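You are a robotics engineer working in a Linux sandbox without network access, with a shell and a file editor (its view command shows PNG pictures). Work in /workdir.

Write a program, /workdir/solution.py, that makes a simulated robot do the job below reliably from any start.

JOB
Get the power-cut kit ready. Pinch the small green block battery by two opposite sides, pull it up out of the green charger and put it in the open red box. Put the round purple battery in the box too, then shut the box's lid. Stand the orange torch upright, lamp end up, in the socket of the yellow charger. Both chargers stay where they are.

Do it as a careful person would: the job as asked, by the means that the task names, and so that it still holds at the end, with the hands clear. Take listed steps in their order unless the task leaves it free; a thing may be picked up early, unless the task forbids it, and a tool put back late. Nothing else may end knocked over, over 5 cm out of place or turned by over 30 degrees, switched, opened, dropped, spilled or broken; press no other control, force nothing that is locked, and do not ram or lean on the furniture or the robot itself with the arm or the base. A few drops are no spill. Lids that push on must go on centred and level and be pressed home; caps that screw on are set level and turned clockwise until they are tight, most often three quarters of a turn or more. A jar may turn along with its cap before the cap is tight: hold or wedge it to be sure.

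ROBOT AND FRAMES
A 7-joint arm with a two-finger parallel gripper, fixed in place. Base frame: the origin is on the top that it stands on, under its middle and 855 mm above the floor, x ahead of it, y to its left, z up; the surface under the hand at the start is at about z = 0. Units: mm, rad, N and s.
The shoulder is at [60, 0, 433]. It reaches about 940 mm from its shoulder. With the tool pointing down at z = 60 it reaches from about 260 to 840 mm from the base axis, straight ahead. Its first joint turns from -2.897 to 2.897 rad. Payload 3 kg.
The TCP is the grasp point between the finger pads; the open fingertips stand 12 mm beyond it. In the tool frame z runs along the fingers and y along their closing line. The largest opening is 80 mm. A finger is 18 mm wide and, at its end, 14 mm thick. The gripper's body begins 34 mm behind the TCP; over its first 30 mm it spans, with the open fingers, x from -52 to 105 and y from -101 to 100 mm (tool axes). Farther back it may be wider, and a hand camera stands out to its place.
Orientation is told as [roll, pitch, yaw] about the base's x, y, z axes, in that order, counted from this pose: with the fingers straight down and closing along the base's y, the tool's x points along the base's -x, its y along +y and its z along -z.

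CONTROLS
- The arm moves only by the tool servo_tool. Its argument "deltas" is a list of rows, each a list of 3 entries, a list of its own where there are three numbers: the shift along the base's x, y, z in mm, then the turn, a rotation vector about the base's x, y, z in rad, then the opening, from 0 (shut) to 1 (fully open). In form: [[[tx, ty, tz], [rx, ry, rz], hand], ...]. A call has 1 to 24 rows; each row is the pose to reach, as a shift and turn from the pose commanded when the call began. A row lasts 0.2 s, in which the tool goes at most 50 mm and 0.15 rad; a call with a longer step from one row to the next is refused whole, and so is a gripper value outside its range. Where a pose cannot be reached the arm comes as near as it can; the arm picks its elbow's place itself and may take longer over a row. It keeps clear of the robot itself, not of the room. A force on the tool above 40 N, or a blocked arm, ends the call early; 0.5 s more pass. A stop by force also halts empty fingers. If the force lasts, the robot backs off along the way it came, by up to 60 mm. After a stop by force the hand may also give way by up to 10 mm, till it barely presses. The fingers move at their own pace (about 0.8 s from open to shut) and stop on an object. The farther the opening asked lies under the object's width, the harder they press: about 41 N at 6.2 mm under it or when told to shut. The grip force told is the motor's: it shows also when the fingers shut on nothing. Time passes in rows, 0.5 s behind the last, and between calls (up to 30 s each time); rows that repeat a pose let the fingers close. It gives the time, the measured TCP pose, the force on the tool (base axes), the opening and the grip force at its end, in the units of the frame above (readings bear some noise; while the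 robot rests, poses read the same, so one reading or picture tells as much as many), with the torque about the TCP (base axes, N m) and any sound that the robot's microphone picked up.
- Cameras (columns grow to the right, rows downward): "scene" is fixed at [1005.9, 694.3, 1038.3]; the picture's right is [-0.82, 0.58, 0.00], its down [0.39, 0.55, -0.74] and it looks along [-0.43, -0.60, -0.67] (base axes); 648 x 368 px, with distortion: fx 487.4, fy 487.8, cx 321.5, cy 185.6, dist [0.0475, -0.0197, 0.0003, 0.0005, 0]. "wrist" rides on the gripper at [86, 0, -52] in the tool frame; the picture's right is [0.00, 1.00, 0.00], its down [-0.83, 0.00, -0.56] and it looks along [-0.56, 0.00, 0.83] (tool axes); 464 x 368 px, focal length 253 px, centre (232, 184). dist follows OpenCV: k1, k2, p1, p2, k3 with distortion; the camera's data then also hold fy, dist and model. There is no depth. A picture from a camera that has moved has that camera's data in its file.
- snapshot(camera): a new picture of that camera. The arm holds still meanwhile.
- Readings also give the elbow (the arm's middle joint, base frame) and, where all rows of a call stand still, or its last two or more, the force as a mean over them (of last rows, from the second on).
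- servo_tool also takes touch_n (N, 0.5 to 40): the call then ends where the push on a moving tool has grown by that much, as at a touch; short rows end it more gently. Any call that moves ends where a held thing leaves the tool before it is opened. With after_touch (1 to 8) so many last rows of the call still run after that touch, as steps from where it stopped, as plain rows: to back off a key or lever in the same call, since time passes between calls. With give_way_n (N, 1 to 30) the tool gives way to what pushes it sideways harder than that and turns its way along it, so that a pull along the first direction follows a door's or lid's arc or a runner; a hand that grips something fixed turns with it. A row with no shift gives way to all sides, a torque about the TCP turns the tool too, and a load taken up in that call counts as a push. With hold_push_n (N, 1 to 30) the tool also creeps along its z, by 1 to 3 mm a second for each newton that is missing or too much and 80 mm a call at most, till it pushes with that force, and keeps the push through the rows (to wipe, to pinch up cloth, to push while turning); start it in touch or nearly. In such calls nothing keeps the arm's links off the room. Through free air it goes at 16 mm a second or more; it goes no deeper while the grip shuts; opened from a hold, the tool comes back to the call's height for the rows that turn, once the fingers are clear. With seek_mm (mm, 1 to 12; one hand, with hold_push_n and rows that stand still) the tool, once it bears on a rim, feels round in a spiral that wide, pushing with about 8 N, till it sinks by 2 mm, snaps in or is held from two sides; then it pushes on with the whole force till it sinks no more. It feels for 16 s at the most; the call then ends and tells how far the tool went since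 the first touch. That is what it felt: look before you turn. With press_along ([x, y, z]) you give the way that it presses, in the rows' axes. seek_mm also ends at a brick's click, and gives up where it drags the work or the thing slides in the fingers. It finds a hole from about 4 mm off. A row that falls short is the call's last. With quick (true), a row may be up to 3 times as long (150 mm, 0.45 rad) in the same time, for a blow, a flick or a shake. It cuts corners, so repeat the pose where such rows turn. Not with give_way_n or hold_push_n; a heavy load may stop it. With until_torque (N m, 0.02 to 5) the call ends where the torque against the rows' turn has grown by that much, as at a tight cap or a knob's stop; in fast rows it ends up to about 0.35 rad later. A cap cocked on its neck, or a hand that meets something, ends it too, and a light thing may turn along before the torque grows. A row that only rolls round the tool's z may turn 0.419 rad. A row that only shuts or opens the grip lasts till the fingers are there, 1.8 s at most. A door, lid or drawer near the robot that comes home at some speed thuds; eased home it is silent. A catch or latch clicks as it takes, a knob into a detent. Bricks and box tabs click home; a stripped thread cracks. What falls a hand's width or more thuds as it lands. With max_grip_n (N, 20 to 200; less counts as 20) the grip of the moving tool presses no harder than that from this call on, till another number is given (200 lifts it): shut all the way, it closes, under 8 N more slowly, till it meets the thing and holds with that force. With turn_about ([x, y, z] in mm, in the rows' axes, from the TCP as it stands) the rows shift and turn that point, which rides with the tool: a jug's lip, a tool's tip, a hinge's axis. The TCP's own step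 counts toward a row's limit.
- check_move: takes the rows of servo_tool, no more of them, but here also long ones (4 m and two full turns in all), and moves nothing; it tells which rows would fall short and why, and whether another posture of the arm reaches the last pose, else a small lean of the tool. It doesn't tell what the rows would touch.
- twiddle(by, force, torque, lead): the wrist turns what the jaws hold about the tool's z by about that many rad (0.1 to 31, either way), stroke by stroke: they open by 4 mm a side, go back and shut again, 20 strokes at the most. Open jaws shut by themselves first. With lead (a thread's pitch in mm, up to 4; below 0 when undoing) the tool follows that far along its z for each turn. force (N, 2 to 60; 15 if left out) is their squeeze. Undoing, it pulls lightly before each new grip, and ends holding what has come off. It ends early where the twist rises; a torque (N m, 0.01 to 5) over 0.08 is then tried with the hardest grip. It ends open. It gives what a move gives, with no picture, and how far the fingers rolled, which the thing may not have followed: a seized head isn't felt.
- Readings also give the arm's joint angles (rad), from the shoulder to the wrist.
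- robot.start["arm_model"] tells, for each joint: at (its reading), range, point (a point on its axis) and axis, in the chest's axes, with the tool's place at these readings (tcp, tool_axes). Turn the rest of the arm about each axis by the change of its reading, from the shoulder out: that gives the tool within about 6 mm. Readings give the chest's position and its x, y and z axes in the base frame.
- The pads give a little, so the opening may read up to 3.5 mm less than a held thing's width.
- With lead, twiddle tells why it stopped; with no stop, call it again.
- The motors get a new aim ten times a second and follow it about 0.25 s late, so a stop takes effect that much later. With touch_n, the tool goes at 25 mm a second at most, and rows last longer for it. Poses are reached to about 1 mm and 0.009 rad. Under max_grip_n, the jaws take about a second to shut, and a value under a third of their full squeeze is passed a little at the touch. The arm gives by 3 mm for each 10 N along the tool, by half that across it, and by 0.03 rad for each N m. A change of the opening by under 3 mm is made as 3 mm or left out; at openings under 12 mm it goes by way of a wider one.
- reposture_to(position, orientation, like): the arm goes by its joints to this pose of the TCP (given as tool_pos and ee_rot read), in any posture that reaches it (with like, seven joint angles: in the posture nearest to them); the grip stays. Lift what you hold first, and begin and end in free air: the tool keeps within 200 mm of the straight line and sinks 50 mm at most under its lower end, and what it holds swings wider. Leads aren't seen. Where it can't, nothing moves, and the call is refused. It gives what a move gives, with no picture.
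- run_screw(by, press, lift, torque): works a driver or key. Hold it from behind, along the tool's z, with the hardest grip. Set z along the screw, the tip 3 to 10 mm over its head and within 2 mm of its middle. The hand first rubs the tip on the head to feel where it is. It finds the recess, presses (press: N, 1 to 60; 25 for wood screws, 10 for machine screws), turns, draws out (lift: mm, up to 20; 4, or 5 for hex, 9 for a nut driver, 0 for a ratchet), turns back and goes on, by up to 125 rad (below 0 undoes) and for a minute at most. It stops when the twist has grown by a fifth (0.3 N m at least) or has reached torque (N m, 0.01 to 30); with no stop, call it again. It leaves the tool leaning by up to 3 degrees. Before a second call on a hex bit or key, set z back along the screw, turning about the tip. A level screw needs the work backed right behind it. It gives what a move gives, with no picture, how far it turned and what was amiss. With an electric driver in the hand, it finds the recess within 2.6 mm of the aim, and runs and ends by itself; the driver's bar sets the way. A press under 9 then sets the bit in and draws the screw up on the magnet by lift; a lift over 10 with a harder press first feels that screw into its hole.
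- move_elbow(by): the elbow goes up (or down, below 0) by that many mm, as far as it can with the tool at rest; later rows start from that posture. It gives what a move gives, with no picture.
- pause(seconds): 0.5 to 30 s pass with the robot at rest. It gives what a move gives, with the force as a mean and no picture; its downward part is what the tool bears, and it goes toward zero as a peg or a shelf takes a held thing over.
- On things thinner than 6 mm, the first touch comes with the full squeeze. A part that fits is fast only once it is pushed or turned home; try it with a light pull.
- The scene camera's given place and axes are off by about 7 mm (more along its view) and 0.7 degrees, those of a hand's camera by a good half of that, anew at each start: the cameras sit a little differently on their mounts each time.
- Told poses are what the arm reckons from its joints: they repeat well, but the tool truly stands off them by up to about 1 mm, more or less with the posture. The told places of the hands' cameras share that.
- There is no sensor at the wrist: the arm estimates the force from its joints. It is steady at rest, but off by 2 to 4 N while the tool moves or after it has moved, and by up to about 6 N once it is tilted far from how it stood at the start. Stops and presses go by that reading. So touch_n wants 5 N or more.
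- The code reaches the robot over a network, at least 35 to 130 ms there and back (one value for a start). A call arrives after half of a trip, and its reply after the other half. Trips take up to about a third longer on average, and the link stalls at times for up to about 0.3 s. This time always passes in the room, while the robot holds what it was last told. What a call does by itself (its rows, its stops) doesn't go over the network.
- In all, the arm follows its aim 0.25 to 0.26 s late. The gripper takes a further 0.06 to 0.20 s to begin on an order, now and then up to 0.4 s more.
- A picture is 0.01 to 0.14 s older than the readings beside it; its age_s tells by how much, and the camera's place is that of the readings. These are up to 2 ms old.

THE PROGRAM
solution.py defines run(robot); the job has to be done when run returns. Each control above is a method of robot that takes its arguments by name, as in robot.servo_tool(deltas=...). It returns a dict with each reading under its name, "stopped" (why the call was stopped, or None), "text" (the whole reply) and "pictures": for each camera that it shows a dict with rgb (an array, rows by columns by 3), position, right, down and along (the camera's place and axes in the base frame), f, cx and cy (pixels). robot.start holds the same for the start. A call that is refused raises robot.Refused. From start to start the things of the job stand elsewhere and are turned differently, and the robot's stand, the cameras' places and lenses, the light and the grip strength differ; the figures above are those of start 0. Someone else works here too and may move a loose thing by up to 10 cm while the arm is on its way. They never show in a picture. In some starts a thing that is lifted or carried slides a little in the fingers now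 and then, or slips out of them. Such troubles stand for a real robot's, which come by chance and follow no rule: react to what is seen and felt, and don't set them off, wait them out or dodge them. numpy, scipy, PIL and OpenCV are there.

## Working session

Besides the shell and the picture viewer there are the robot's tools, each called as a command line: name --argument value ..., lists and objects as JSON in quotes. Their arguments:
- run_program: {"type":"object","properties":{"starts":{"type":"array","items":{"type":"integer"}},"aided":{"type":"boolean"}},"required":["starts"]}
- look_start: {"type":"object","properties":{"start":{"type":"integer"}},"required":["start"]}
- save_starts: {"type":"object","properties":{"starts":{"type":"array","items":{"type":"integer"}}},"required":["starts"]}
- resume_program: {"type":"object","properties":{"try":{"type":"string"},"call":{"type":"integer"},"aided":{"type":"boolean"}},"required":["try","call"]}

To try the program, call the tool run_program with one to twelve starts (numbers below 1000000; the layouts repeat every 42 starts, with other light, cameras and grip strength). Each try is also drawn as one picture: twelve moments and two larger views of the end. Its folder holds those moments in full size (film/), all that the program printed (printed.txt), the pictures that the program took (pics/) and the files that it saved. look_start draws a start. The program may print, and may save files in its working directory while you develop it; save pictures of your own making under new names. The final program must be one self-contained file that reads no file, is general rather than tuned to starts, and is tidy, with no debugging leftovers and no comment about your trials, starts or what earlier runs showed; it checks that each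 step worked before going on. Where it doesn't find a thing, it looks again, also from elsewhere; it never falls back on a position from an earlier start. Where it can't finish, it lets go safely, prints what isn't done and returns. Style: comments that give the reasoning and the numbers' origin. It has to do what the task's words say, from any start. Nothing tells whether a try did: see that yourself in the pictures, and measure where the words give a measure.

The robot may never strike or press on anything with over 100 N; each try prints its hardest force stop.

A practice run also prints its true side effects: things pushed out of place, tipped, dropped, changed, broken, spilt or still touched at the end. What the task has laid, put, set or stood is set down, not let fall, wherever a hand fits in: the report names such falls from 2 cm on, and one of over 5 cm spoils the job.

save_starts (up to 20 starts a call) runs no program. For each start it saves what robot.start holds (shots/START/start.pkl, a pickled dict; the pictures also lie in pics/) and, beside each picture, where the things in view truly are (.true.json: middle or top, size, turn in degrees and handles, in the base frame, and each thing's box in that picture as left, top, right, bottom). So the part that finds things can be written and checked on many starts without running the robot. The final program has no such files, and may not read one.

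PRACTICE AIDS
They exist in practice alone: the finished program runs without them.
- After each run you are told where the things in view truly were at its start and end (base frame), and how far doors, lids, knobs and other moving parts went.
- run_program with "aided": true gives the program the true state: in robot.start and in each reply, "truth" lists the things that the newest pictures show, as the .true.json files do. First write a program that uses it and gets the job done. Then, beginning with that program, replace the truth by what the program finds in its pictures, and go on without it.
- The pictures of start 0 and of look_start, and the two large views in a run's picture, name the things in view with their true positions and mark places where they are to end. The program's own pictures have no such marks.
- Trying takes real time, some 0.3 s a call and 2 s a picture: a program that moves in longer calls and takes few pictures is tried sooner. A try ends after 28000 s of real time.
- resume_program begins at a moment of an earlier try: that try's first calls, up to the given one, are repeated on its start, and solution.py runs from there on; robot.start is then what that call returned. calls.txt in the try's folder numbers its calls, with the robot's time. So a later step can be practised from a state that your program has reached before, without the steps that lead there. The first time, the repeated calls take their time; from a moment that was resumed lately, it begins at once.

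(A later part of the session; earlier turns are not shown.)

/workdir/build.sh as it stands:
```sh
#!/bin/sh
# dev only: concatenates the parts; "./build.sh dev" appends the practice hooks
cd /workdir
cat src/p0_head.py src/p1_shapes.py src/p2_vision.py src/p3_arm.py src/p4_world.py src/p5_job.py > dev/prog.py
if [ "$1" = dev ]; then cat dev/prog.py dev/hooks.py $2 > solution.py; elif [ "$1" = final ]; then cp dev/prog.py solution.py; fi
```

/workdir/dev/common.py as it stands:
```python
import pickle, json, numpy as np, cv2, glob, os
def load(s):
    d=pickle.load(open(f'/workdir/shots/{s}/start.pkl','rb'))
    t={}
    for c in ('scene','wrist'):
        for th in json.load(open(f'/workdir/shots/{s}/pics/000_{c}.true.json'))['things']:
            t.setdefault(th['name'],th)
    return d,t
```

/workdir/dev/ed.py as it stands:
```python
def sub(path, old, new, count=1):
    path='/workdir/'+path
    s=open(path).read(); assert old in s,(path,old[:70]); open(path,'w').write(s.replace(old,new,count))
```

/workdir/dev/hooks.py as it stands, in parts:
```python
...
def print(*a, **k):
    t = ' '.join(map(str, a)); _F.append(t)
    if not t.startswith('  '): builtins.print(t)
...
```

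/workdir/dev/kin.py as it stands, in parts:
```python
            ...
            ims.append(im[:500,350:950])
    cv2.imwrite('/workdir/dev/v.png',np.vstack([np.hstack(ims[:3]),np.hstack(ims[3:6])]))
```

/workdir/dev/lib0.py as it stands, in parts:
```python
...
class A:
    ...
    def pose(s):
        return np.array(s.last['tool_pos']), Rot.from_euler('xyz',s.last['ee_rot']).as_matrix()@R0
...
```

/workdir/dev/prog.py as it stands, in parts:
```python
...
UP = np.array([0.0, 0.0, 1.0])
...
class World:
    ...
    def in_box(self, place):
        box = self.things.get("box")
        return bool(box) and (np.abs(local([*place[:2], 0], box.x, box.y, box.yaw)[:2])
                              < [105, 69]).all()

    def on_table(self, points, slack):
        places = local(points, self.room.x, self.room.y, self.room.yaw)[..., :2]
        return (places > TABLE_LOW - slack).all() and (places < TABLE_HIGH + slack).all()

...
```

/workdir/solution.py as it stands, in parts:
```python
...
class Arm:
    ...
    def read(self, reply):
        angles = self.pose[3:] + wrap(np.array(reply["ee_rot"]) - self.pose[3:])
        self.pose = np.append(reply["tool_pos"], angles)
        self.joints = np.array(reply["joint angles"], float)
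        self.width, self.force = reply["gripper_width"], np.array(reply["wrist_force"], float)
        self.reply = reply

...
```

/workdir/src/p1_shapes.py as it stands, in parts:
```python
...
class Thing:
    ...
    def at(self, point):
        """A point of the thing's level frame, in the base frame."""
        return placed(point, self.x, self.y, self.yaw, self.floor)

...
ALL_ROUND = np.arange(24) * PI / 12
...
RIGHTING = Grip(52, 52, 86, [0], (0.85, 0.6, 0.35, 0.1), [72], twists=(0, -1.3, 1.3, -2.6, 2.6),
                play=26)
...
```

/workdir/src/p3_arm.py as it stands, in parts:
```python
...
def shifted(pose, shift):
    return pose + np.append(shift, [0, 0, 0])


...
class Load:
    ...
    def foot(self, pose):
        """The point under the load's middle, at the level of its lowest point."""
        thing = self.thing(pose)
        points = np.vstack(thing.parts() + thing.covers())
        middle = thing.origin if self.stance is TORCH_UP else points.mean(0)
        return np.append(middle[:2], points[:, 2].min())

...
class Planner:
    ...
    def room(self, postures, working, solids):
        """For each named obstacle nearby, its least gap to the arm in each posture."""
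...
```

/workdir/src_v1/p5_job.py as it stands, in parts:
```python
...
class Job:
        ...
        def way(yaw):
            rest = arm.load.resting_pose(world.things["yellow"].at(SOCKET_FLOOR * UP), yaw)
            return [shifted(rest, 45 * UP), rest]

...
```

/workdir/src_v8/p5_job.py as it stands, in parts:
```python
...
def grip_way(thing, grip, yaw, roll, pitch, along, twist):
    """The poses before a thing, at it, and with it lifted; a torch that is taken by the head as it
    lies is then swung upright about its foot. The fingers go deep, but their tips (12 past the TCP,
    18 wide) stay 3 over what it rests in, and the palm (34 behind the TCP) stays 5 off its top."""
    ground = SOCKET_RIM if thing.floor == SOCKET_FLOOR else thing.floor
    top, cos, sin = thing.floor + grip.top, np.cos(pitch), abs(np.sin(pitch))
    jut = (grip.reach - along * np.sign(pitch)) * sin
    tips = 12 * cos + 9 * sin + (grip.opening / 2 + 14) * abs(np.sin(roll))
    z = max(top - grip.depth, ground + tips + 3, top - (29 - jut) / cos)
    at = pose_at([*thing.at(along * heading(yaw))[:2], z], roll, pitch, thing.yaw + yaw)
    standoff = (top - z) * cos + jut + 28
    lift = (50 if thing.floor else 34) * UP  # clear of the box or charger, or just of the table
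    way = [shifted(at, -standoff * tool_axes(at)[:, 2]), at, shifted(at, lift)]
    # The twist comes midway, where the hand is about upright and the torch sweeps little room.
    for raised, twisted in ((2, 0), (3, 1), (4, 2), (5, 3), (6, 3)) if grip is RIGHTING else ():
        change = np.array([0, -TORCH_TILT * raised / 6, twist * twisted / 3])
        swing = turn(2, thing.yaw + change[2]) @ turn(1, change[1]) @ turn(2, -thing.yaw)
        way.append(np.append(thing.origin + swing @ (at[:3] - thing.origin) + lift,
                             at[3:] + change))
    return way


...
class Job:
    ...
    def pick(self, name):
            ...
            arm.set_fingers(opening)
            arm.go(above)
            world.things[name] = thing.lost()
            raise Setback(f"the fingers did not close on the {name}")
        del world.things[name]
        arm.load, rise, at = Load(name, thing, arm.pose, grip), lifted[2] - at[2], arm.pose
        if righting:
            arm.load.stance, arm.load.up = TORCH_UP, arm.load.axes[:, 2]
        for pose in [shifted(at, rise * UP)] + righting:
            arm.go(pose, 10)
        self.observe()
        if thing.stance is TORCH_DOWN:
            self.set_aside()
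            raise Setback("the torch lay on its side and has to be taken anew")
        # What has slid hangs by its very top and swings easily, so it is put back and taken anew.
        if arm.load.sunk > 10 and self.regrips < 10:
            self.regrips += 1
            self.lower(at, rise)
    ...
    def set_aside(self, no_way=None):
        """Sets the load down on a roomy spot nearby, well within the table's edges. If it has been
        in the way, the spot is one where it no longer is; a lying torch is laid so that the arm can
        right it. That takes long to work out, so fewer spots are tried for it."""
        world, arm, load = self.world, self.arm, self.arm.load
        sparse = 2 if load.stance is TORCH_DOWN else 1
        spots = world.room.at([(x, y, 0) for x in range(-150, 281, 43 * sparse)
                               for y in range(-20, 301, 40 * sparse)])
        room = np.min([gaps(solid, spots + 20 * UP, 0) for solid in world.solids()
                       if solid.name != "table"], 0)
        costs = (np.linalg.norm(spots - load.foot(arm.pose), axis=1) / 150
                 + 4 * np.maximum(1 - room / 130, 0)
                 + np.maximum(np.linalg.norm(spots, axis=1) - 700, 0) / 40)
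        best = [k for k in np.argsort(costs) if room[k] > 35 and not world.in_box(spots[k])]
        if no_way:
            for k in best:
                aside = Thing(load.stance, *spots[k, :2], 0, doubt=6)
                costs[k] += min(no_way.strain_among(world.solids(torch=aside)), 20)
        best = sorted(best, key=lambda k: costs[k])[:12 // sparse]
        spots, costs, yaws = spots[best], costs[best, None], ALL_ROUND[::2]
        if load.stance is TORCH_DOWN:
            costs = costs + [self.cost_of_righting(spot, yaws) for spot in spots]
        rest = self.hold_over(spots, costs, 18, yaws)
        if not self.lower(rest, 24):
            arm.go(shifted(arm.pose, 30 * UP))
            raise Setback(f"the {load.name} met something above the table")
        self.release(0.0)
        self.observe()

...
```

```bash
cd /workdir; cat > /tmp/e5.py <<'E'
import sys; sys.path.insert(0,'/workdir/dev')
from ed import sub
sub('src/p5_job.py','''    lies is then swung upright about its foot. The fingers go deep, but their tips (12 past the TCP,
    18 wide) stay 3 over what it rests in, and the palm (34 behind the TCP) stays 5 off its top."""
''','''    lies is then swung upright about its foot and brought down. The fingers go deep, but their tips
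    (12 past the TCP, 18 wide) stay 3 over what it rests in, and the palm (34 behind the TCP) stays
    5 off its top."""
''')
sub('src/p5_job.py','''    # The twist comes midway, where the hand is about upright and the torch sweeps little room.
    for raised, twisted in ((2, 0), (3, 1), (4, 2), (5, 3), (6, 3)) if grip is RIGHTING else ():
''','''    if grip is not RIGHTING:
        return way
    # The twist comes midway, where the hand is about upright and the torch sweeps little room.
    for raised, twisted in ((2, 0), (3, 1), (4, 2), (5, 3), (6, 3)):
''')
sub('src/p5_job.py','''                             at[3:] + change))
    return way
''','''                             at[3:] + change))
    return way + [shifted(way[-1], -lift)]
''')
sub('src/p5_job.py','''        for pose in [shifted(at, rise * UP)] + righting:
''','''        for pose in [shifted(at, rise * UP)] + righting[:-1]:
''')
sub('src/p5_job.py','''                               for y in range(-20, 301, 40 * sparse)])
''','''                               for y in range(-20, 301, 40 * sparse)])
        below = load.foot(arm.pose) * [1, 1, 0]
        if world.on_table(below, -75):
            spots = np.vstack([spots, below])
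''')
sub('src/p5_job.py','''        costs = (np.linalg.norm(spots - load.foot(arm.pose), axis=1) / 150
''','''        costs = (np.linalg.norm(spots - below, axis=1) / 150
''')
sub('src/p5_job.py','''        spots, costs, yaws = spots[best], costs[best, None], ALL_ROUND[::2]
''','''        spots, costs, yaws = spots[best], costs[best, None], arm.pose[5] + ALL_ROUND[::2]
''')
E
python /tmp/e5.py; ./build.sh; cd dev; export OMP_NUM_THREADS=1 OPENBLAS_NUM_THREADS=1; (timeout 560 python fake3.py lying 235 335 435 535 635 735  > g1.txt 2>&1 & timeout 560 python fake3.py lying 1035 1135 1235 1335 835 935 > g2.txt 2>&1; wait); cat g1.txt g2.txt | cut -c1-170
```

```text
235 OK  167s cpu36 d0  torch->lying [143. 713.] -62 aside:torch aside:torch aside:torch torch lay on its side 
335 OK  137s cpu23 d0  torch->lying [ 81. 764.] -29 aside:torch aside:torch torch lay on its side 
435 OK  175s cpu34 d0  torch->lying [239. 713.] 40 aside:torch aside:torch aside:torch torch lay on its side 
535 OK  144s cpu22 d0  torch->lying [ 59. 782.] -56 aside:torch aside:torch torch lay on its side 
635 OK  138s cpu26 d0  torch->lying [191. 651.] -12 aside:torch aside:torch torch lay on its side 
735 OK  138s cpu25 d0  torch->lying [101. 684.] 112 aside:torch aside:torch torch lay on its side 
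1035 OK  134s cpu25 d0  torch->lying [230. 638.] 7 aside:torch aside:torch torch lay on its side 
1135 BAD 87s cpu24 d0  torch->lying [ 11. 695.] 129 aside:torch aside:torch aside:torch aside:torch aside:torch torch lay on its side |NOWAY
1235 OK  147s cpu24 d0  torch->lying [ 67. 775.] 116 aside:torch aside:torch torch lay on its side 
1335 OK  144s cpu18 d0  torch->lying [182. 715.] 12 aside:torch aside:torch torch lay on its side 
835 OK  184s cpu36 d0  torch->lying [ 39. 709.] -20 aside:torch aside:torch aside:torch torch lay on its side 
935 OK  146s cpu27 d0  torch->lying [102. 670.] -169 aside:torch aside:torch torch lay on its side 
```

```bash
cd /workdir/dev; export OMP_NUM_THREADS=1 OPENBLAS_NUM_THREADS=1; DIAG=4 python fake3.py lying 1135 v > /tmp/o.txt 2>/tmp/e.txt; tail -22 /tmp/o.txt | cut -c1-170; cat /tmp/e.txt
```

```text
   25 [ 21. 716.  20.] [ 0.   -0.    3.83] [ 1.6  1.2  0.1  1.3 -0.1  0.7 -2.2] 34 {'stopped': 'the force on the tool changed by as much as was asked'}
   26 [ 21. 716.  20.] [ 0.   -0.    3.83] [ 1.6  1.2  0.1  1.3 -0.1  0.7 -2.2] 52.0 {}
   27 [ 21. 716.  88.] [ 0.   -0.    3.83] [ 1.6  1.   0.1  1.4 -0.1  0.7 -2.1] 52.0 {}
x: the torch lay on its side and has to be taken anew
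   30 [160. 769. 154.] [0.   0.59 3.67] [ 1.8  1.  -0.4  1.4 -0.4  0.5 -1.7] 52.0 {}
   33 [160. 769. 154.] [0.   0.59 3.67] [ 1.8  1.  -0.4  1.4 -0.4  0.5 -1.7] 80.0 {}
   swivel [ 1.7  1.  -0.2  1.4 -0.6  0.5 -1.6]
   35 [-68. 644.  73.] [0.   0.6  3.83] [ 2.1  0.9 -0.3  1.8 -0.9  0.4 -1.1] 80.0 {}
   38 [-68. 644.  73.] [0.   0.6  3.83] [ 2.1  0.9 -0.3  1.8 -0.9  0.4 -1.1] 80.0 {}
   39 [-43. 664.  26.] [0.   0.6  3.83] [ 2.1  1.1 -0.3  1.6 -0.8  0.4 -1.1] 80.0 {}
   40 [-43. 664.  26.] [0.   0.6  3.83] [ 2.1  1.1 -0.3  1.6 -0.8  0.4 -1.1] 52 {}
   41 [-43. 664.  60.] [0.   0.6  3.83] [ 2.1  1.  -0.3  1.7 -0.8  0.4 -1.1] 52 {}
   42 [-24. 679. 135.] [0.   0.1  3.83] [ 1.5  0.8  0.2  1.7 -0.4  0.6 -1.9] 52 {}
   43 [-26. 731. 150.] [ 0.   -0.03  3.39] [ 1.5  1.   0.2  1.3 -0.2  0.9 -1.6] 52 {}
   44 [-27. 783. 166.] [ 0.   -0.15  2.96] [ 1.5  1.1  0.2  1.  -0.   1.  -1.3] 52 {}
   45 [  7. 807. 177.] [ 0.   -0.28  2.53] [ 1.5  1.1  0.2  1.   0.1  0.8 -1. ] 52 {}
   46 [ 41. 830. 189.] [ 0.   -0.4   2.09] [ 1.5  1.1  0.1  1.1  0.2  0.6 -0.7] 52 {}
   47 [ 67. 816. 196.] [ 0.   -0.53  1.66] [ 1.6  1.  -0.   1.4  0.3  0.3 -0.3] 52 {}
   48 [ 93. 801. 203.] [ 0.   -0.65  1.23] [ 1.9  1.  -0.4  1.5  0.4  0.1  0.2] 52 {}
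   49 [ 79. 764. 208.] [ 0.   -0.9   1.23] [ 2.   1.  -0.5  1.7  0.4 -0.3  0.2] 52 {}
x: the arm finds no free way
^ 1135
from [ 79.4 764.1 208.3   0.   -0.9   1.2] q [ 2.   1.  -0.5  1.7  0.4 -0.3  0.2] target None load torch
   [ 40.  701.  226.3   0.   -0.9   1.2] sw0 okTrue lee0.00@6 gap -0 ('stand', [3, 0, 55, 0, 60])
   [ 40.  701.  226.3   0.   -0.9   1.2] sw1 okTrue lee-0.01@6 gap 4 ('stand', [3, 0, 55, 0, 60])
   [-40.  615.  226.3   0.   -0.9   5.4] sw1 okTrue lee-0.02@4 gap 75 ('stand', [3, 0, 55, 0, 60])
   [-40.  615.  226.3   0.   -0.9   5.4] sw0 okTrue lee-0.04@7 gap 60 ('stand', [2, 0, 0, 200, 64])
```

```bash
cd /workdir; cat > /tmp/e6.py <<'E'
import sys; sys.path.insert(0,'/workdir/dev')
from ed import sub
sub('src/p5_job.py','''        spots = world.room.at([(x, y, 0) for x in range(-150, 281, 43 * sparse)
                               for y in range(-20, 301, 40 * sparse)])
        below = load.foot(arm.pose) * [1, 1, 0]
        if world.on_table(below, -75):
            spots = np.vstack([spots, below])
''','''        grid = world.room.at([(x, y, 0) for x in range(-150, 281, 43 * sparse)
                              for y in range(-20, 301, 40 * sparse)])
        spots = np.vstack([load.foot(arm.pose) * [1, 1, 0], grid])
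''')
sub('src/p5_job.py','''np.linalg.norm(spots - below, axis=1)''','''np.linalg.norm(spots - spots[0], axis=1)''')
sub('src/p5_job.py','''        best = [k for k in np.argsort(costs) if room[k] > 35 and not world.in_box(spots[k])]
''','''        best = [k for k, spot in enumerate(spots)
                if room[k] > 35 and world.on_table(spot, -60) and not world.in_box(spot)]
''')
sub('src/p5_job.py','''        best = sorted(best, key=lambda k: costs[k])[:12 // sparse]
''','''        # The spot right below stays among those tried: a cramped arm may get to no other.
        best = sorted(best, key=lambda k: (k > 0, costs[k]))[:1 + 12 // sparse]
''')
E
python /tmp/e6.py; ./build.sh; sed -n '/def set_aside/,/def drag_planner/p' src/p5_job.py; cd dev; export OMP_NUM_THREADS=1 OPENBLAS_NUM_THREADS=1; (timeout 560 python fake3.py lying 1135 1435 1535 1635  > g1.txt 2>&1 & timeout 560 python fake3.py lying 735 1735 1835 1935 > g2.txt 2>&1; wait); cat g1.txt g2.txt | cut -c1-170; cat fall.sh
```

```text
    def set_aside(self, no_way=None):
        """Sets the load down on a roomy spot nearby, well within the table's edges. If it has been
        in the way, the spot is one where it no longer is; a lying torch is laid so that the arm can
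        right it. That takes long to work out, so fewer spots are tried for it."""
        world, arm, load = self.world, self.arm, self.arm.load
        sparse = 2 if load.stance is TORCH_DOWN else 1
        grid = world.room.at([(x, y, 0) for x in range(-150, 281, 43 * sparse)
                              for y in range(-20, 301, 40 * sparse)])
        spots = np.vstack([load.foot(arm.pose) * [1, 1, 0], grid])
        room = np.min([gaps(solid, spots + 20 * UP, 0) for solid in world.solids()
                       if solid.name != "table"], 0)
        costs = (np.linalg.norm(spots - spots[0], axis=1) / 150
                 + 4 * np.maximum(1 - room / 130, 0)
                 + np.maximum(np.linalg.norm(spots, axis=1) - 700, 0) / 40)
        best = [k for k, spot in enumerate(spots)
                if room[k] > 35 and world.on_table(spot, -60) and not world.in_box(spot)]
        if no_way:
            for k in best:
                aside = Thing(load.stance, *spots[k, :2], 0, doubt=6)
                costs[k] += min(no_way.strain_among(world.solids(torch=aside)), 20)
        # The spot right below stays among those tried: a cramped arm may get to no other.
        best = sorted(best, key=lambda k: (k > 0, costs[k]))[:1 + 12 // sparse]
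        spots, costs, yaws = spots[best], costs[best, None], arm.pose[5] + ALL_ROUND[::2]
        if load.stance is TORCH_DOWN:
            costs = costs + [self.cost_of_righting(spot, yaws) for spot in spots]
        rest = self.hold_over(spots, costs, 18, yaws)
        if not self.lower(rest, 24):
            arm.go(shifted(arm.pose, 30 * UP))
            raise Setback(f"the {load.name} met something above the table")
        self.release(0.0)
        self.observe()

    def cost_of_righting(self, spot, yaws):
        """What it would take to right the torch after laying it on a spot, for each of the hand's
        yaws all round. Since it may roll a little when let go, the yaws next to each count too."""
        arm, load = self.arm, self.arm.load
        laid = [load.left_at(load.resting_pose(spot, yaw), 0.0) for yaw in yaws]
        ways = [grip_way(torch, RIGHTING, *option) for torch in laid for option in RIGHTING.options]
        planner = self.planner(ways, np.tile(RIGHTING.costs, len(yaws)), RIGHTING.opening,
                               target="torch", touching=["table"])
        costs = planner.rate(arm.pose, arm.joints, planner.ways, planner.costs)[1]
        costs = np.minimum(costs.reshape(len(yaws), -1).min(1), 20)
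        return costs + (np.roll(costs, 1) + np.roll(costs, -1)) / 4

    def drag_planner(self, side):
1135 OK  131s cpu26 d0  torch->lying [ 11. 695.] 129 aside:torch aside:torch torch lay on its side 
1435 OK  136s cpu27 d0  torch->lying [ 72. 640.] 74 aside:torch aside:torch torch lay on its side 
1535 OK  133s cpu28 d0  torch->lying [-25. 561.] 177 aside:torch aside:torch torch lay on its side 
1635 BAD 152s cpu31 d12  torch->lying [111. 858.] 169 NOWAY
735 OK  138s cpu24 d0  torch->lying [101. 684.] 112 aside:torch aside:torch torch lay on its side 
1735 OK  142s cpu22 d0  torch->lying [ -2. 674.] -75 aside:torch aside:torch torch lay on its side 
1835 OK  145s cpu26 d0  torch->lying [168. 653.] -128 aside:torch aside:torch torch lay on its side 
1935 OK  152s cpu19 d0  torch->lying [ 75. 737.] -10 aside:torch aside:torch torch lay on its side 
export OMP_NUM_THREADS=1 OPENBLAS_NUM_THREADS=1
(python ${1:-fake.py} $(seq 0 20) > f1.txt 2>&1 &  python ${1:-fake.py} $(seq 21 41) > f2.txt 2>&1; wait); cat f1.txt f2.txt | cut -c1-${W:-170}
```

```bash
cd /workdir; rm -rf src_v8; cp -r src src_v8; ./build.sh final; cd dev; nohup sh fall.sh > fall.out 2>&1 &
cd /workdir; cat src/p2_vision.py
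```

```text
# ---------------------------------------------------------------------------------- pictures

def colour_masks(rgb):
    """Masks by hue (degrees), saturation and value. The wood has hue 24..30 and saturation under
    0.8. Orange and yellow both redden in shade, so the line between them goes with the value."""
    hsv = cv2.cvtColor(cv2.GaussianBlur(rgb.astype(np.float32) / 255, (0, 0), 0.7),
                       cv2.COLOR_RGB2HSV)
    hue, sat, val = (hsv[..., 0] + 120) % 360 - 120, hsv[..., 1], hsv[..., 2]
    below_yellow = hue < 14 + 17 * val
    masks = {
        "red": (hue > -9) & (hue < 9.5) & (sat > 0.42) & (val > 0.03),
        "orange": (hue > 8) & below_yellow & (sat > 0.79) & (val > 0.2)
                  & ((hue < 22) | (val > 0.6)),
        "yellow": ~below_yellow & (hue < 58) & (val > 0.22)
                  & ((sat > 0.9) | ((hue > 35) & (sat > 0.6))),
        "purple": (hue > -85) & (hue < -9) & (sat > 0.28) & (val > 0.04),
        "green": (hue > 70) & (hue < 150) & (sat > 0.25) & (val > 0.035),
        "silver": (sat < 0.36) & (val > 0.12),
        "black": (sat < 0.36) | (val < 0.12),
        "wood": (hue > 19) & (hue < 36) & (sat > 0.45) & (sat < 0.79) & (val > 0.12),
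    }
    # The torch's shaded foot reads as red: a warm patch that is mostly orange is all orange.
    warm = masks["red"] | masks["orange"]
    count, labels = cv2.connectedComponents(warm.astype(np.uint8))
    orange = np.bincount(labels[masks["orange"]], minlength=count) > np.bincount(labels.ravel()) / 2
    masks["orange"] |= orange[labels]
    masks["red"] &= ~orange[labels]
    speck = np.ones((3, 3), np.uint8)
    return {name: cv2.morphologyEx(mask.astype(np.uint8), cv2.MORPH_OPEN, speck)
            for name, mask in masks.items()}


class View:
    """A picture and its camera. `mount` is the camera's error on its mount: a shift and a rotation
    vector in the camera's own axes, shared by all pictures of that camera."""

    def __init__(self, picture, mount, doubt):
        self.mount, self.doubt = mount, doubt
        self.focal = np.array([picture["f"], picture.get("fy", picture["f"])])
        self.centre = np.array([picture["cx"], picture["cy"]]) - 0.5  # to pixel indices
        self.rgb = np.ascontiguousarray(picture["rgb"])
        if "dist" in picture:
            lens = np.array([[self.focal[0], 0, self.centre[0]],
                             [0, self.focal[1], self.centre[1]], [0, 0, 1]])
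            self.rgb = cv2.undistort(self.rgb, lens, np.asarray(picture["dist"], float))
        self.size = np.array(self.rgb.shape[1::-1])
        self.told_place = np.asarray(picture["position"], float)
        self.told_axes = np.array([picture["right"], picture["down"], picture["along"]], float).T
        self.masks = colour_masks(self.rgb)
        self.open = np.ones(self.rgb.shape[:2], np.uint8)  # where nothing of the robot is in front

    def hide(self, parts):
        """Leaves out of account what these convex parts cover."""
        self.open &= 1 - self.paint(parts)
        self.masks = {colour: mask & self.open for colour, mask in self.masks.items()}

    def frame(self):
        return (self.told_place + self.told_axes @ self.mount[:3],
                self.told_axes @ cv2.Rodrigues(self.mount[3:])[0])

    def project(self, points):
        place, axes = self.frame()
        seen = (np.asarray(points, float) - place) @ axes
        return self.centre + self.focal * seen[..., :2] / np.maximum(seen[..., 2:], 10)

    def on_level(self, pixel, z):
        """Where a pixel's ray meets the level z, or None if it does not point down."""
        place, axes = self.frame()
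        ray = axes @ np.append((np.asarray(pixel) - self.centre) / self.focal, 1)
        return place + ray * (z - place[2]) / ray[2] if ray[2] < -0.1 else None

    def shows(self, pixels, border=3):
        return ((pixels >= border) & (pixels < self.size - 1 - border)).all(-1)

    def blobs(self, colour, without=()):
        """The patches of a colour outside the parts `without`, largest first. A gap of a few
        pixels, as a highlight makes, does not split a patch."""
        gap = np.ones((5, 5), np.uint8)
        mask = self.masks[colour] & (1 - cv2.dilate(self.paint(without), gap))
        count, labels = cv2.connectedComponents(cv2.dilate(mask, gap))
        areas = np.bincount(labels[mask > 0], minlength=count)
        return [((labels == k) & (mask > 0)).astype(np.uint8)
                for k in np.argsort(-areas)[:25] if areas[k] >= 20]

    def outline(self, blob, most=160):
        """Points of a blob's outer edge, each moved along its normal to where the colour is half
        way from inside to outside, which is good to a fraction of a pixel."""
        blob = cv2.morphologyEx(blob, cv2.MORPH_CLOSE, np.ones((3, 3), np.uint8))
        edge = np.vstack(cv2.findContours(blob, cv2.RETR_EXTERNAL, cv2.CHAIN_APPROX_NONE)[0])[:, 0]
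        clear = cv2.erode(self.open, np.ones((7, 7), np.uint8))[edge[:, 1], edge[:, 0]] > 0
        edge = edge[self.shows(edge) & clear]
        edge = edge[::len(edge) // most + 1]
        soft = cv2.GaussianBlur(blob.astype(np.float32), (0, 0), 1.5)
        x, y = edge.T
        out = np.stack([soft[y, x - 1] - soft[y, x + 1], soft[y - 1, x] - soft[y + 1, x]], 1)
        out /= np.linalg.norm(out, axis=1, keepdims=True) + 1e-9
        across = edge[:, None] + out[:, None] * np.linspace(-2, 3, 11)[:, None]
        colours = np.stack([map_coordinates(self.rgb[..., k], [across[..., 1], across[..., 0]],
                                            float, order=1, mode="nearest") for k in range(3)], -1)
        step = colours[:, :1] - colours[:, -1:]
        inside = ((colours - colours[:, -1:]) * step).sum(-1) / ((step ** 2).sum(-1) + 1)
        return edge + out * (-2.25 + 0.5 * np.clip(inside, 0, 1).sum(1))[:, None]

    def hull(self, points):
        """The outline of a convex part, cut off at 10 mm before the camera."""
        place, axes = self.frame()
        depth = (points - place) @ axes[:, 2] - 10
        if depth.max() <= 0:
            return np.array([(-9e3, 0), (-8e3, 0), (-8e3, 1e3)])
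        if depth.min() < 0:
            front, back = depth > 0, depth <= 0
            share = (depth[front, None] / (depth[front, None] - depth[back]))[..., None]
            cuts = (1 - share) * points[front, None] + share * points[back]
            points = np.vstack([points[front], *cuts])
        pixels = self.project(points)
        return pixels[cv2.convexHull(pixels.astype(np.float32), returnPoints=False)[:, 0]]

    def distance(self, pixels, parts):
        """Signed distance in px from pixels to the silhouette of convex parts, below 0 inside."""
        nearest = np.full(len(pixels), 1e3)
        for part in parts:
            hull = self.hull(part)
            side = np.roll(hull, -1, 0) - hull
            out = side[:, ::-1] * [1, -1] / (np.linalg.norm(side, axis=1, keepdims=True) + 1e-9)
            nearest = np.minimum(nearest, (pixels @ out.T - (hull * out).sum(1)).max(1))
        return nearest

    def paint(self, parts):
        mask = np.zeros(self.rgb.shape[:2], np.uint8)
        for part in parts:
            corners = np.clip(self.hull(part), -2e4, 2e4)
            cv2.fillConvexPoly(mask, np.round(corners * 8).astype(np.int32), 1, shift=3)
        return mask

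    def hiding(self, parts, covers):
        """Those covers that lie before the coloured part."""
        place = self.frame()[0]
        return [cover for cover in covers if np.linalg.norm(cover.mean(0) - place)
                < np.linalg.norm(parts[0].mean(0) - place)]

    def misfit(self, edge, parts, covers):
        """How far outline points lie off what shows of the coloured parts, in px."""
        return np.maximum(self.distance(edge, parts),
                          -self.distance(edge, self.hiding(parts, covers)))

    def silhouette(self, thing):
        parts = thing.parts()
        return self.paint(parts) & self.open & (1 - self.paint(self.hiding(parts, thing.covers())))

    def span(self, length, thing):
        """How many pixels a length takes at a thing's place."""
        far = np.linalg.norm(thing.place + 20 * UP - self.told_place)
        return length * self.focal[0] / max(far, 60)

    def belies(self, thing):
        """Whether the picture shows that a thing is not at its place: the table shows there or,
        seen from close by, its colour goes on beyond its outline."""
        silhouette, colour = self.silhouette(thing), thing.shape.colour
        slack = self.span(thing.doubt + self.doubt, thing) + 1
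        core = cv2.distanceTransform(silhouette, cv2.DIST_L2, 3) > slack
        # A highlight on the thing, or the floor of its socket, may have the wood's colour.
        own = cv2.dilate(filled_in(self.masks[colour] & silhouette), np.ones((7, 7), np.uint8))
        wrong = np.count_nonzero(self.masks["wood"][core] > own[core])
        if self.span(1.2, thing) > 1 and colour != "green":
            beyond = grown(silhouette, 2 * slack) == 0
            wrong += sum(np.count_nonzero(blob[beyond]) for blob in self.blobs(colour)
                         if blob[core].any())
        return wrong > 0.06 * np.count_nonzero(core) + 12

    def lamps(self, name, charger):
        """Pixels of a charger's two lamps, which burn out to white in a green glow, or None."""
        expected = self.project(charger.at(LAMPS[name]))
        spacing = np.linalg.norm(expected[1] - expected[0])
        if spacing < 8 or not self.shows(expected, spacing).all():
            return None
        corner = np.maximum(expected.mean(0) - 2 * spacing, 0).astype(int)
        patch = self.rgb[corner[1]:, corner[0]:][:int(4 * spacing), :int(4 * spacing)].astype(float)
        white = np.clip(patch.min(2) - 90, 0, 90) * (patch[..., 1] >= patch[..., 0] - 5)
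        count, labels = cv2.connectedComponents((white > 0).astype(np.uint8))
        if count < 2:
            return None
        mass = np.bincount(labels.ravel(), white.ravel())
        rows, columns = np.nonzero((mass > 0.4 * mass.max())[labels])
        weight, pixels = white[rows, columns], np.c_[columns, rows] + corner
        side = (pixels - np.average(pixels, 0, weight)) @ (expected[1] - expected[0]) > 0
        if side.all() or not side.any():
            return None
        seen = np.array([np.average(pixels[half], 0, weight[half]) for half in (~side, side)])
        whole = np.linalg.norm(seen[1] - seen[0] - expected[1] + expected[0]) < 0.15 * spacing
        return seen if whole else None


def settle(misfit, guess, spread, scales=(8, 5, 3, 2, 1.4, 1, 0.8, 0.8)):
    """Robust least squares about a guess with the given spread. The scale of what still counts as
    an inlier shrinks from round to round; points inside a silhouette, which shade and things in
    front produce, are given up sooner than points outside."""
    guess, spread = np.asarray(guess, float), np.asarray(spread, float)
    change = np.zeros(len(guess))
    for scale in scales:
        values = guess + change * spread
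        off = misfit(values)
        slopes = np.stack([misfit(values + step) - off for step in np.diag(spread) / 200], 1) * 200
        weights = 1 / (1 + (off / np.where(off > 0, 1.5 * scale, scale)) ** 2)
        change -= np.linalg.solve((slopes.T * weights) @ slopes + np.eye(len(guess)),
                                  (slopes.T * weights) @ off + change)
    return guess + change * spread


def filled_in(mask):
    """A mask with its gaps and bays filled."""
    if not mask.any():
        return mask
    return cv2.fillConvexPoly(mask.copy(), cv2.convexHull(cv2.findNonZero(mask)), 1)


def grown(mask, pixels):
    return (cv2.distanceTransform(1 - mask, cv2.DIST_L2, 3) <= pixels).astype(np.uint8)


def overlap(blob, silhouette):
    """Shares of the blob that the silhouette explains, and of the silhouette that it fills."""
    common = np.count_nonzero(blob & silhouette)
    return common / np.count_nonzero(blob), common / max(np.count_nonzero(silhouette), 1)


def judge(view, blob, edge, thing):
    """How well a thing fits a blob, from 0 to 1, and the share of the thing that shows."""
    parts, covers, silhouette = thing.parts(), thing.covers(), view.silhouette(thing)
    explained, filled = overlap(blob, silhouette)[0], overlap(filled_in(blob), silhouette)[1]
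    if explained < 0.8 or filled < 0.5 or len(edge) < 8:
        return 0.0, 0.0
    # An outline point counts as on the edge within 1.5 px, and 0.7 mm more for the shape's error.
    slack = 1.5 + view.span(0.7, thing)
    on_edge = np.mean(np.abs(view.misfit(edge, parts, covers)) < slack)
    score = explained * filled ** 0.5 * on_edge * (on_edge > 0.45)
    # Only the silver or black end tells which way a round thing lies.
    end = (view.paint(covers) & view.open) > silhouette
    if end.any():
        score *= 0.6 + 0.4 * min(1.0, 2 * view.masks[thing.shape.trim][end].mean())
        score *= np.clip(2.2 - 3 * (view.masks["wood"] | view.masks["red"])[end].mean(), 0, 1)
    whole = np.vstack(parts + covers)
    area = cv2.contourArea(view.hull(whole).astype(np.float32)) + 1
    return score, filled * min(np.count_nonzero(view.paint([whole]) & view.open) / area, 1.0)


def fit(view, blob, guess, floor_at):
    """(score, share that shows, thing) for a thing fitted to a blob from a guess."""
    def misfit(values):
        thing = Thing(guess.stance, *values, floor)
        return view.misfit(edge, thing.parts(), thing.covers())

    edge, floor, values = view.outline(blob), None, [guess.x, guess.y, guess.yaw]
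    for _ in range(2):
        if floor != floor_at(values[:2]):
            floor = floor_at(values[:2])
            values = settle(misfit, values, [20, 20, 0.4])
    thing = Thing(guess.stance, *values[:2], values[2] if guess.stance.turns else 0.0, floor)
    score, share = judge(view, blob, edge, thing)
    # The camera's own doubt, a pixel's size at the thing, and more for what is hidden or cut off.
    thing.doubt = view.doubt + 1 / view.span(1, thing) + 30 * max(0.0, 0.75 - share)
    return score, share, thing


def guesses(view, blob, stance, possible):
    """(overlap, thing) for each yaw of a stance, set so that its silhouette centres on the blob."""
    level = np.vstack(Thing(stance, 0, 0, 0).parts())[:, 2].mean()
    spot = view.on_level(np.argwhere(blob).mean(0)[::-1], level)
    if spot is None:
        return
    for yaw in np.arange(max(stance.turns, 1)) * 2 * PI / max(stance.turns, 1):
        if stance.shape is BLOCK:
            yaw /= 2  # half a turn leaves it the same
        thing = Thing(stance, *spot[:2], yaw)
        if not possible(thing):
            continue
        for _ in range(2):
            moments = cv2.moments(view.silhouette(thing), True)
            if not 0.5 < moments["m00"] / np.count_nonzero(blob) < 4:
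                return
            middle = np.array([moments["m10"], moments["m01"]]) / moments["m00"]
            drawn = view.on_level(middle, level)
            if drawn is None:
                return
            thing = Thing(stance, *(thing.place + spot - drawn)[:2], yaw)
        yield np.prod(overlap(blob, view.silhouette(thing))), thing


def find(view, stances, known, possible, floor_at, without=()):
    """The best fit in a picture of a thing in any of its stances at a possible place, or None.

    A glimpse confirms a thing at its known place, a new place takes half of it in view, and a new
    stance most of it. A blob that its known place accounts for is not taken for anything else."""
    usual = known.stance if known else stances[0]
    best, best_score = None, 0.0
    for blob in view.blobs(usual.shape.colour, without):
        if known and overlap(blob, view.silhouette(known))[0] > 0.5:
            score, share, thing = fit(view, blob, known, floor_at)
            if score > 0.75 and share > (0.2 if known.doubt < LOST else 0.45):
                return thing
            if (1.1 * score > best_score and share > 0.2 and known.doubt < LOST
                    and np.linalg.norm(thing.place - known.place) < thing.doubt + known.doubt):
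                best, best_score = thing, 1.1 * score
            around = grown(view.silhouette(known), view.span(known.doubt, known))
            if known.doubt < 15 and overlap(blob, around)[0] > 0.95:
                continue
        tries = [guess for stance in stances for guess in guesses(view, blob, stance, possible)]
        tries.sort(key=lambda guess: -guess[0] - 0.1 * (guess[1].stance is usual))
        for guess in [guess for match, guess in tries[:6] if match > 0.25]:
            score, share, thing = fit(view, blob, guess, floor_at)
            framed = view.shows(view.project(np.vstack(thing.parts() + thing.covers()))).mean()
            score *= share > 0.45 if thing.stance is usual else 0.9 * (min(share, framed) > 0.7)
            if score > best_score and possible(thing):
                best, best_score = thing, score
    return best
```

```bash
cd /workdir; awk 'length>100{print FILENAME": "FNR}' solution.py; python - <<'E'
import ast,re,collections
src=open('/workdir/solution.py').read();t=ast.parse(src)
names=collections.Counter(re.findall(r'[A-Za-z_][A-Za-z_0-9]*',re.sub(r'#.*','',src)))
defs=[n.name for n in ast.walk(t) if isinstance(n,(ast.FunctionDef,ast.ClassDef))]+[x.id for n in t.body if isinstance(n,ast.Assign) for tt in n.targets for x in ast.walk(tt) if isinstance(x,ast.Name)]
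print('used once:',[d for d in defs if names[d]<2])
for f in ast.walk(t):
    if isinstance(f,ast.FunctionDef):
        st={n.id for n in ast.walk(f) if isinstance(n,ast.Name) and isinstance(n.ctx,ast.Store)}|{a.arg for a in f.args.args}
        ld={n.id for n in ast.walk(f) if isinstance(n,ast.Name) and isinstance(n.ctx,ast.Load)}
        u=st-ld-{'_','self'}
        if u: print(f.name,u)
E
grep -n -i "start \|trial\|run \|debug\|open(" solution.py | head -20; sleep 560; cat dev/f1.txt dev/f2.txt | wc -l
```

```text
used once: ['run']
957:        back = np.append((start - goal)[:2], 0)
970:                via = start + (goal - start) * np.repeat([share, twist], 3)
39
```

```bash
cd /workdir; for i in $(seq 56); do pgrep -f "fake.py" >/dev/null || break; sleep 10; done; cat dev/f1.txt dev/f2.txt | cut -c1-150
```

```text
0 OK  159s 123c 48p sw6 dev10 cpu16 [269. 160.]   
1 OK  153s 116c 48p sw2 dev7 cpu17 [483. 146.]   
2 OK  164s 118c 48p sw4 dev5 cpu18 [380. 146.]   
3 OK  153s 113c 48p sw2 dev5 cpu22 [273. 146.]   
4 OK  192s 128c 48p sw5 dev7 cpu24 [338. 131.]   
5 OK  193s 124c 48p sw1 dev7 cpu27 [358. 146.]   
6 OK  163s 120c 48p sw1 dev2 cpu19 [285. 146.]   
7 OK  166s 118c 48p sw3 dev7 cpu20 [313. 202.]   
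8 OK  206s 137c 52p sw4 dev147 cpu31 [423. 276.]  ['draw[-0. -1.]'] NOWAY
9 OK  163s 119c 48p sw2 dev1 cpu32 [418. 146.]   
10 OK  172s 122c 48p sw1 dev1 cpu19 [225. 134.]   
11 OK  158s 113c 48p sw1 dev4 cpu25 [372. 242.]   
12 OK  179s 125c 50p sw3 dev14 cpu36 [324. 146.]   
13 OK  175s 125c 50p sw1 dev1 cpu20 [432. 146.]   
14 OK  168s 118c 48p sw1 dev3 cpu26 [434. 146.]   
15 OK  171s 123c 50p sw1 dev14 cpu22 [450. 146.]   
16 OK  172s 128c 50p sw2 dev8 cpu21 [435. 146.] [('unreached', 95)]  
17 OK  167s 114c 48p sw1 dev1 cpu21 [357. 146.]   
18 OK  174s 121c 48p sw4 dev11 cpu26 [368. 146.]   
19 OK  152s 111c 48p sw1 dev1 cpu20 [286. 146.]   
20 OK  177s 126c 48p sw7 dev17 cpu22 [295. 146.]   
21 OK  156s 115c 50p sw0 dev0 cpu19 [420. 146.]   
22 OK  176s 121c 46p sw1 dev2 cpu26 [317. 206.]   
23 OK  178s 122c 50p sw2 dev7 cpu22 [439. 146.]   
24 OK  171s 124c 48p sw3 dev9 cpu20 [310. 200.]   
25 OK  151s 111c 48p sw0 dev0 cpu22 [271. 146.]   
26 OK  200s 145c 56p sw6 dev12 cpu28 [701. 166.]  ['aside:torch'] NOWAY
27 OK  144s 112c 48p sw2 dev0 cpu22 [316. 204.]   
28 OK  176s 124c 50p sw0 dev0 cpu38 [458. 146.]   
29 OK  210s 143c 56p sw2 dev3 cpu25 [501. 170.]  ['aside:torch'] NOWAY
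30 OK  182s 127c 48p sw4 dev15 cpu42 [486. 146.]   
31 OK  198s 130c 48p sw7 dev11 cpu62 [298. 146.]   
32 OK  197s 130c 50p sw6 dev241 cpu47 [413. 146.]   
33 OK  198s 141c 56p sw4 dev16 cpu36 [705. 146.]  ['aside:torch'] NOWAY
34 OK  161s 115c 48p sw1 dev3 cpu22 [418. 146.]   
35 OK  181s 130c 50p sw8 dev9 cpu21 [401. 146.]   
36 OK  173s 123c 50p sw3 dev12 cpu28 [464. 146.]   
37 OK  187s 137c 56p sw1 dev2 cpu28 [720. 348.]  ['aside:torch'] NOWAY
38 OK  206s 134c 48p sw11 dev85 cpu55 [458. 146.] [('unreached', 51)]  
39 OK  207s 146c 56p sw5 dev18 cpu21 [718. 146.]  ['aside:torch'] NOWAY
40 OK  156s 112c 48p sw1 dev1 cpu15 [359. 146.]   
41 OK  157s 114c 48p sw2 dev7 cpu16 [489. 146.]   
```

```bash
cd /workdir; ./build.sh final; cmp solution.py dev/prog.py && md5sum solution.py
```

```text
25772eb8821c48213c8e2d1c865a9760  solution.py
```

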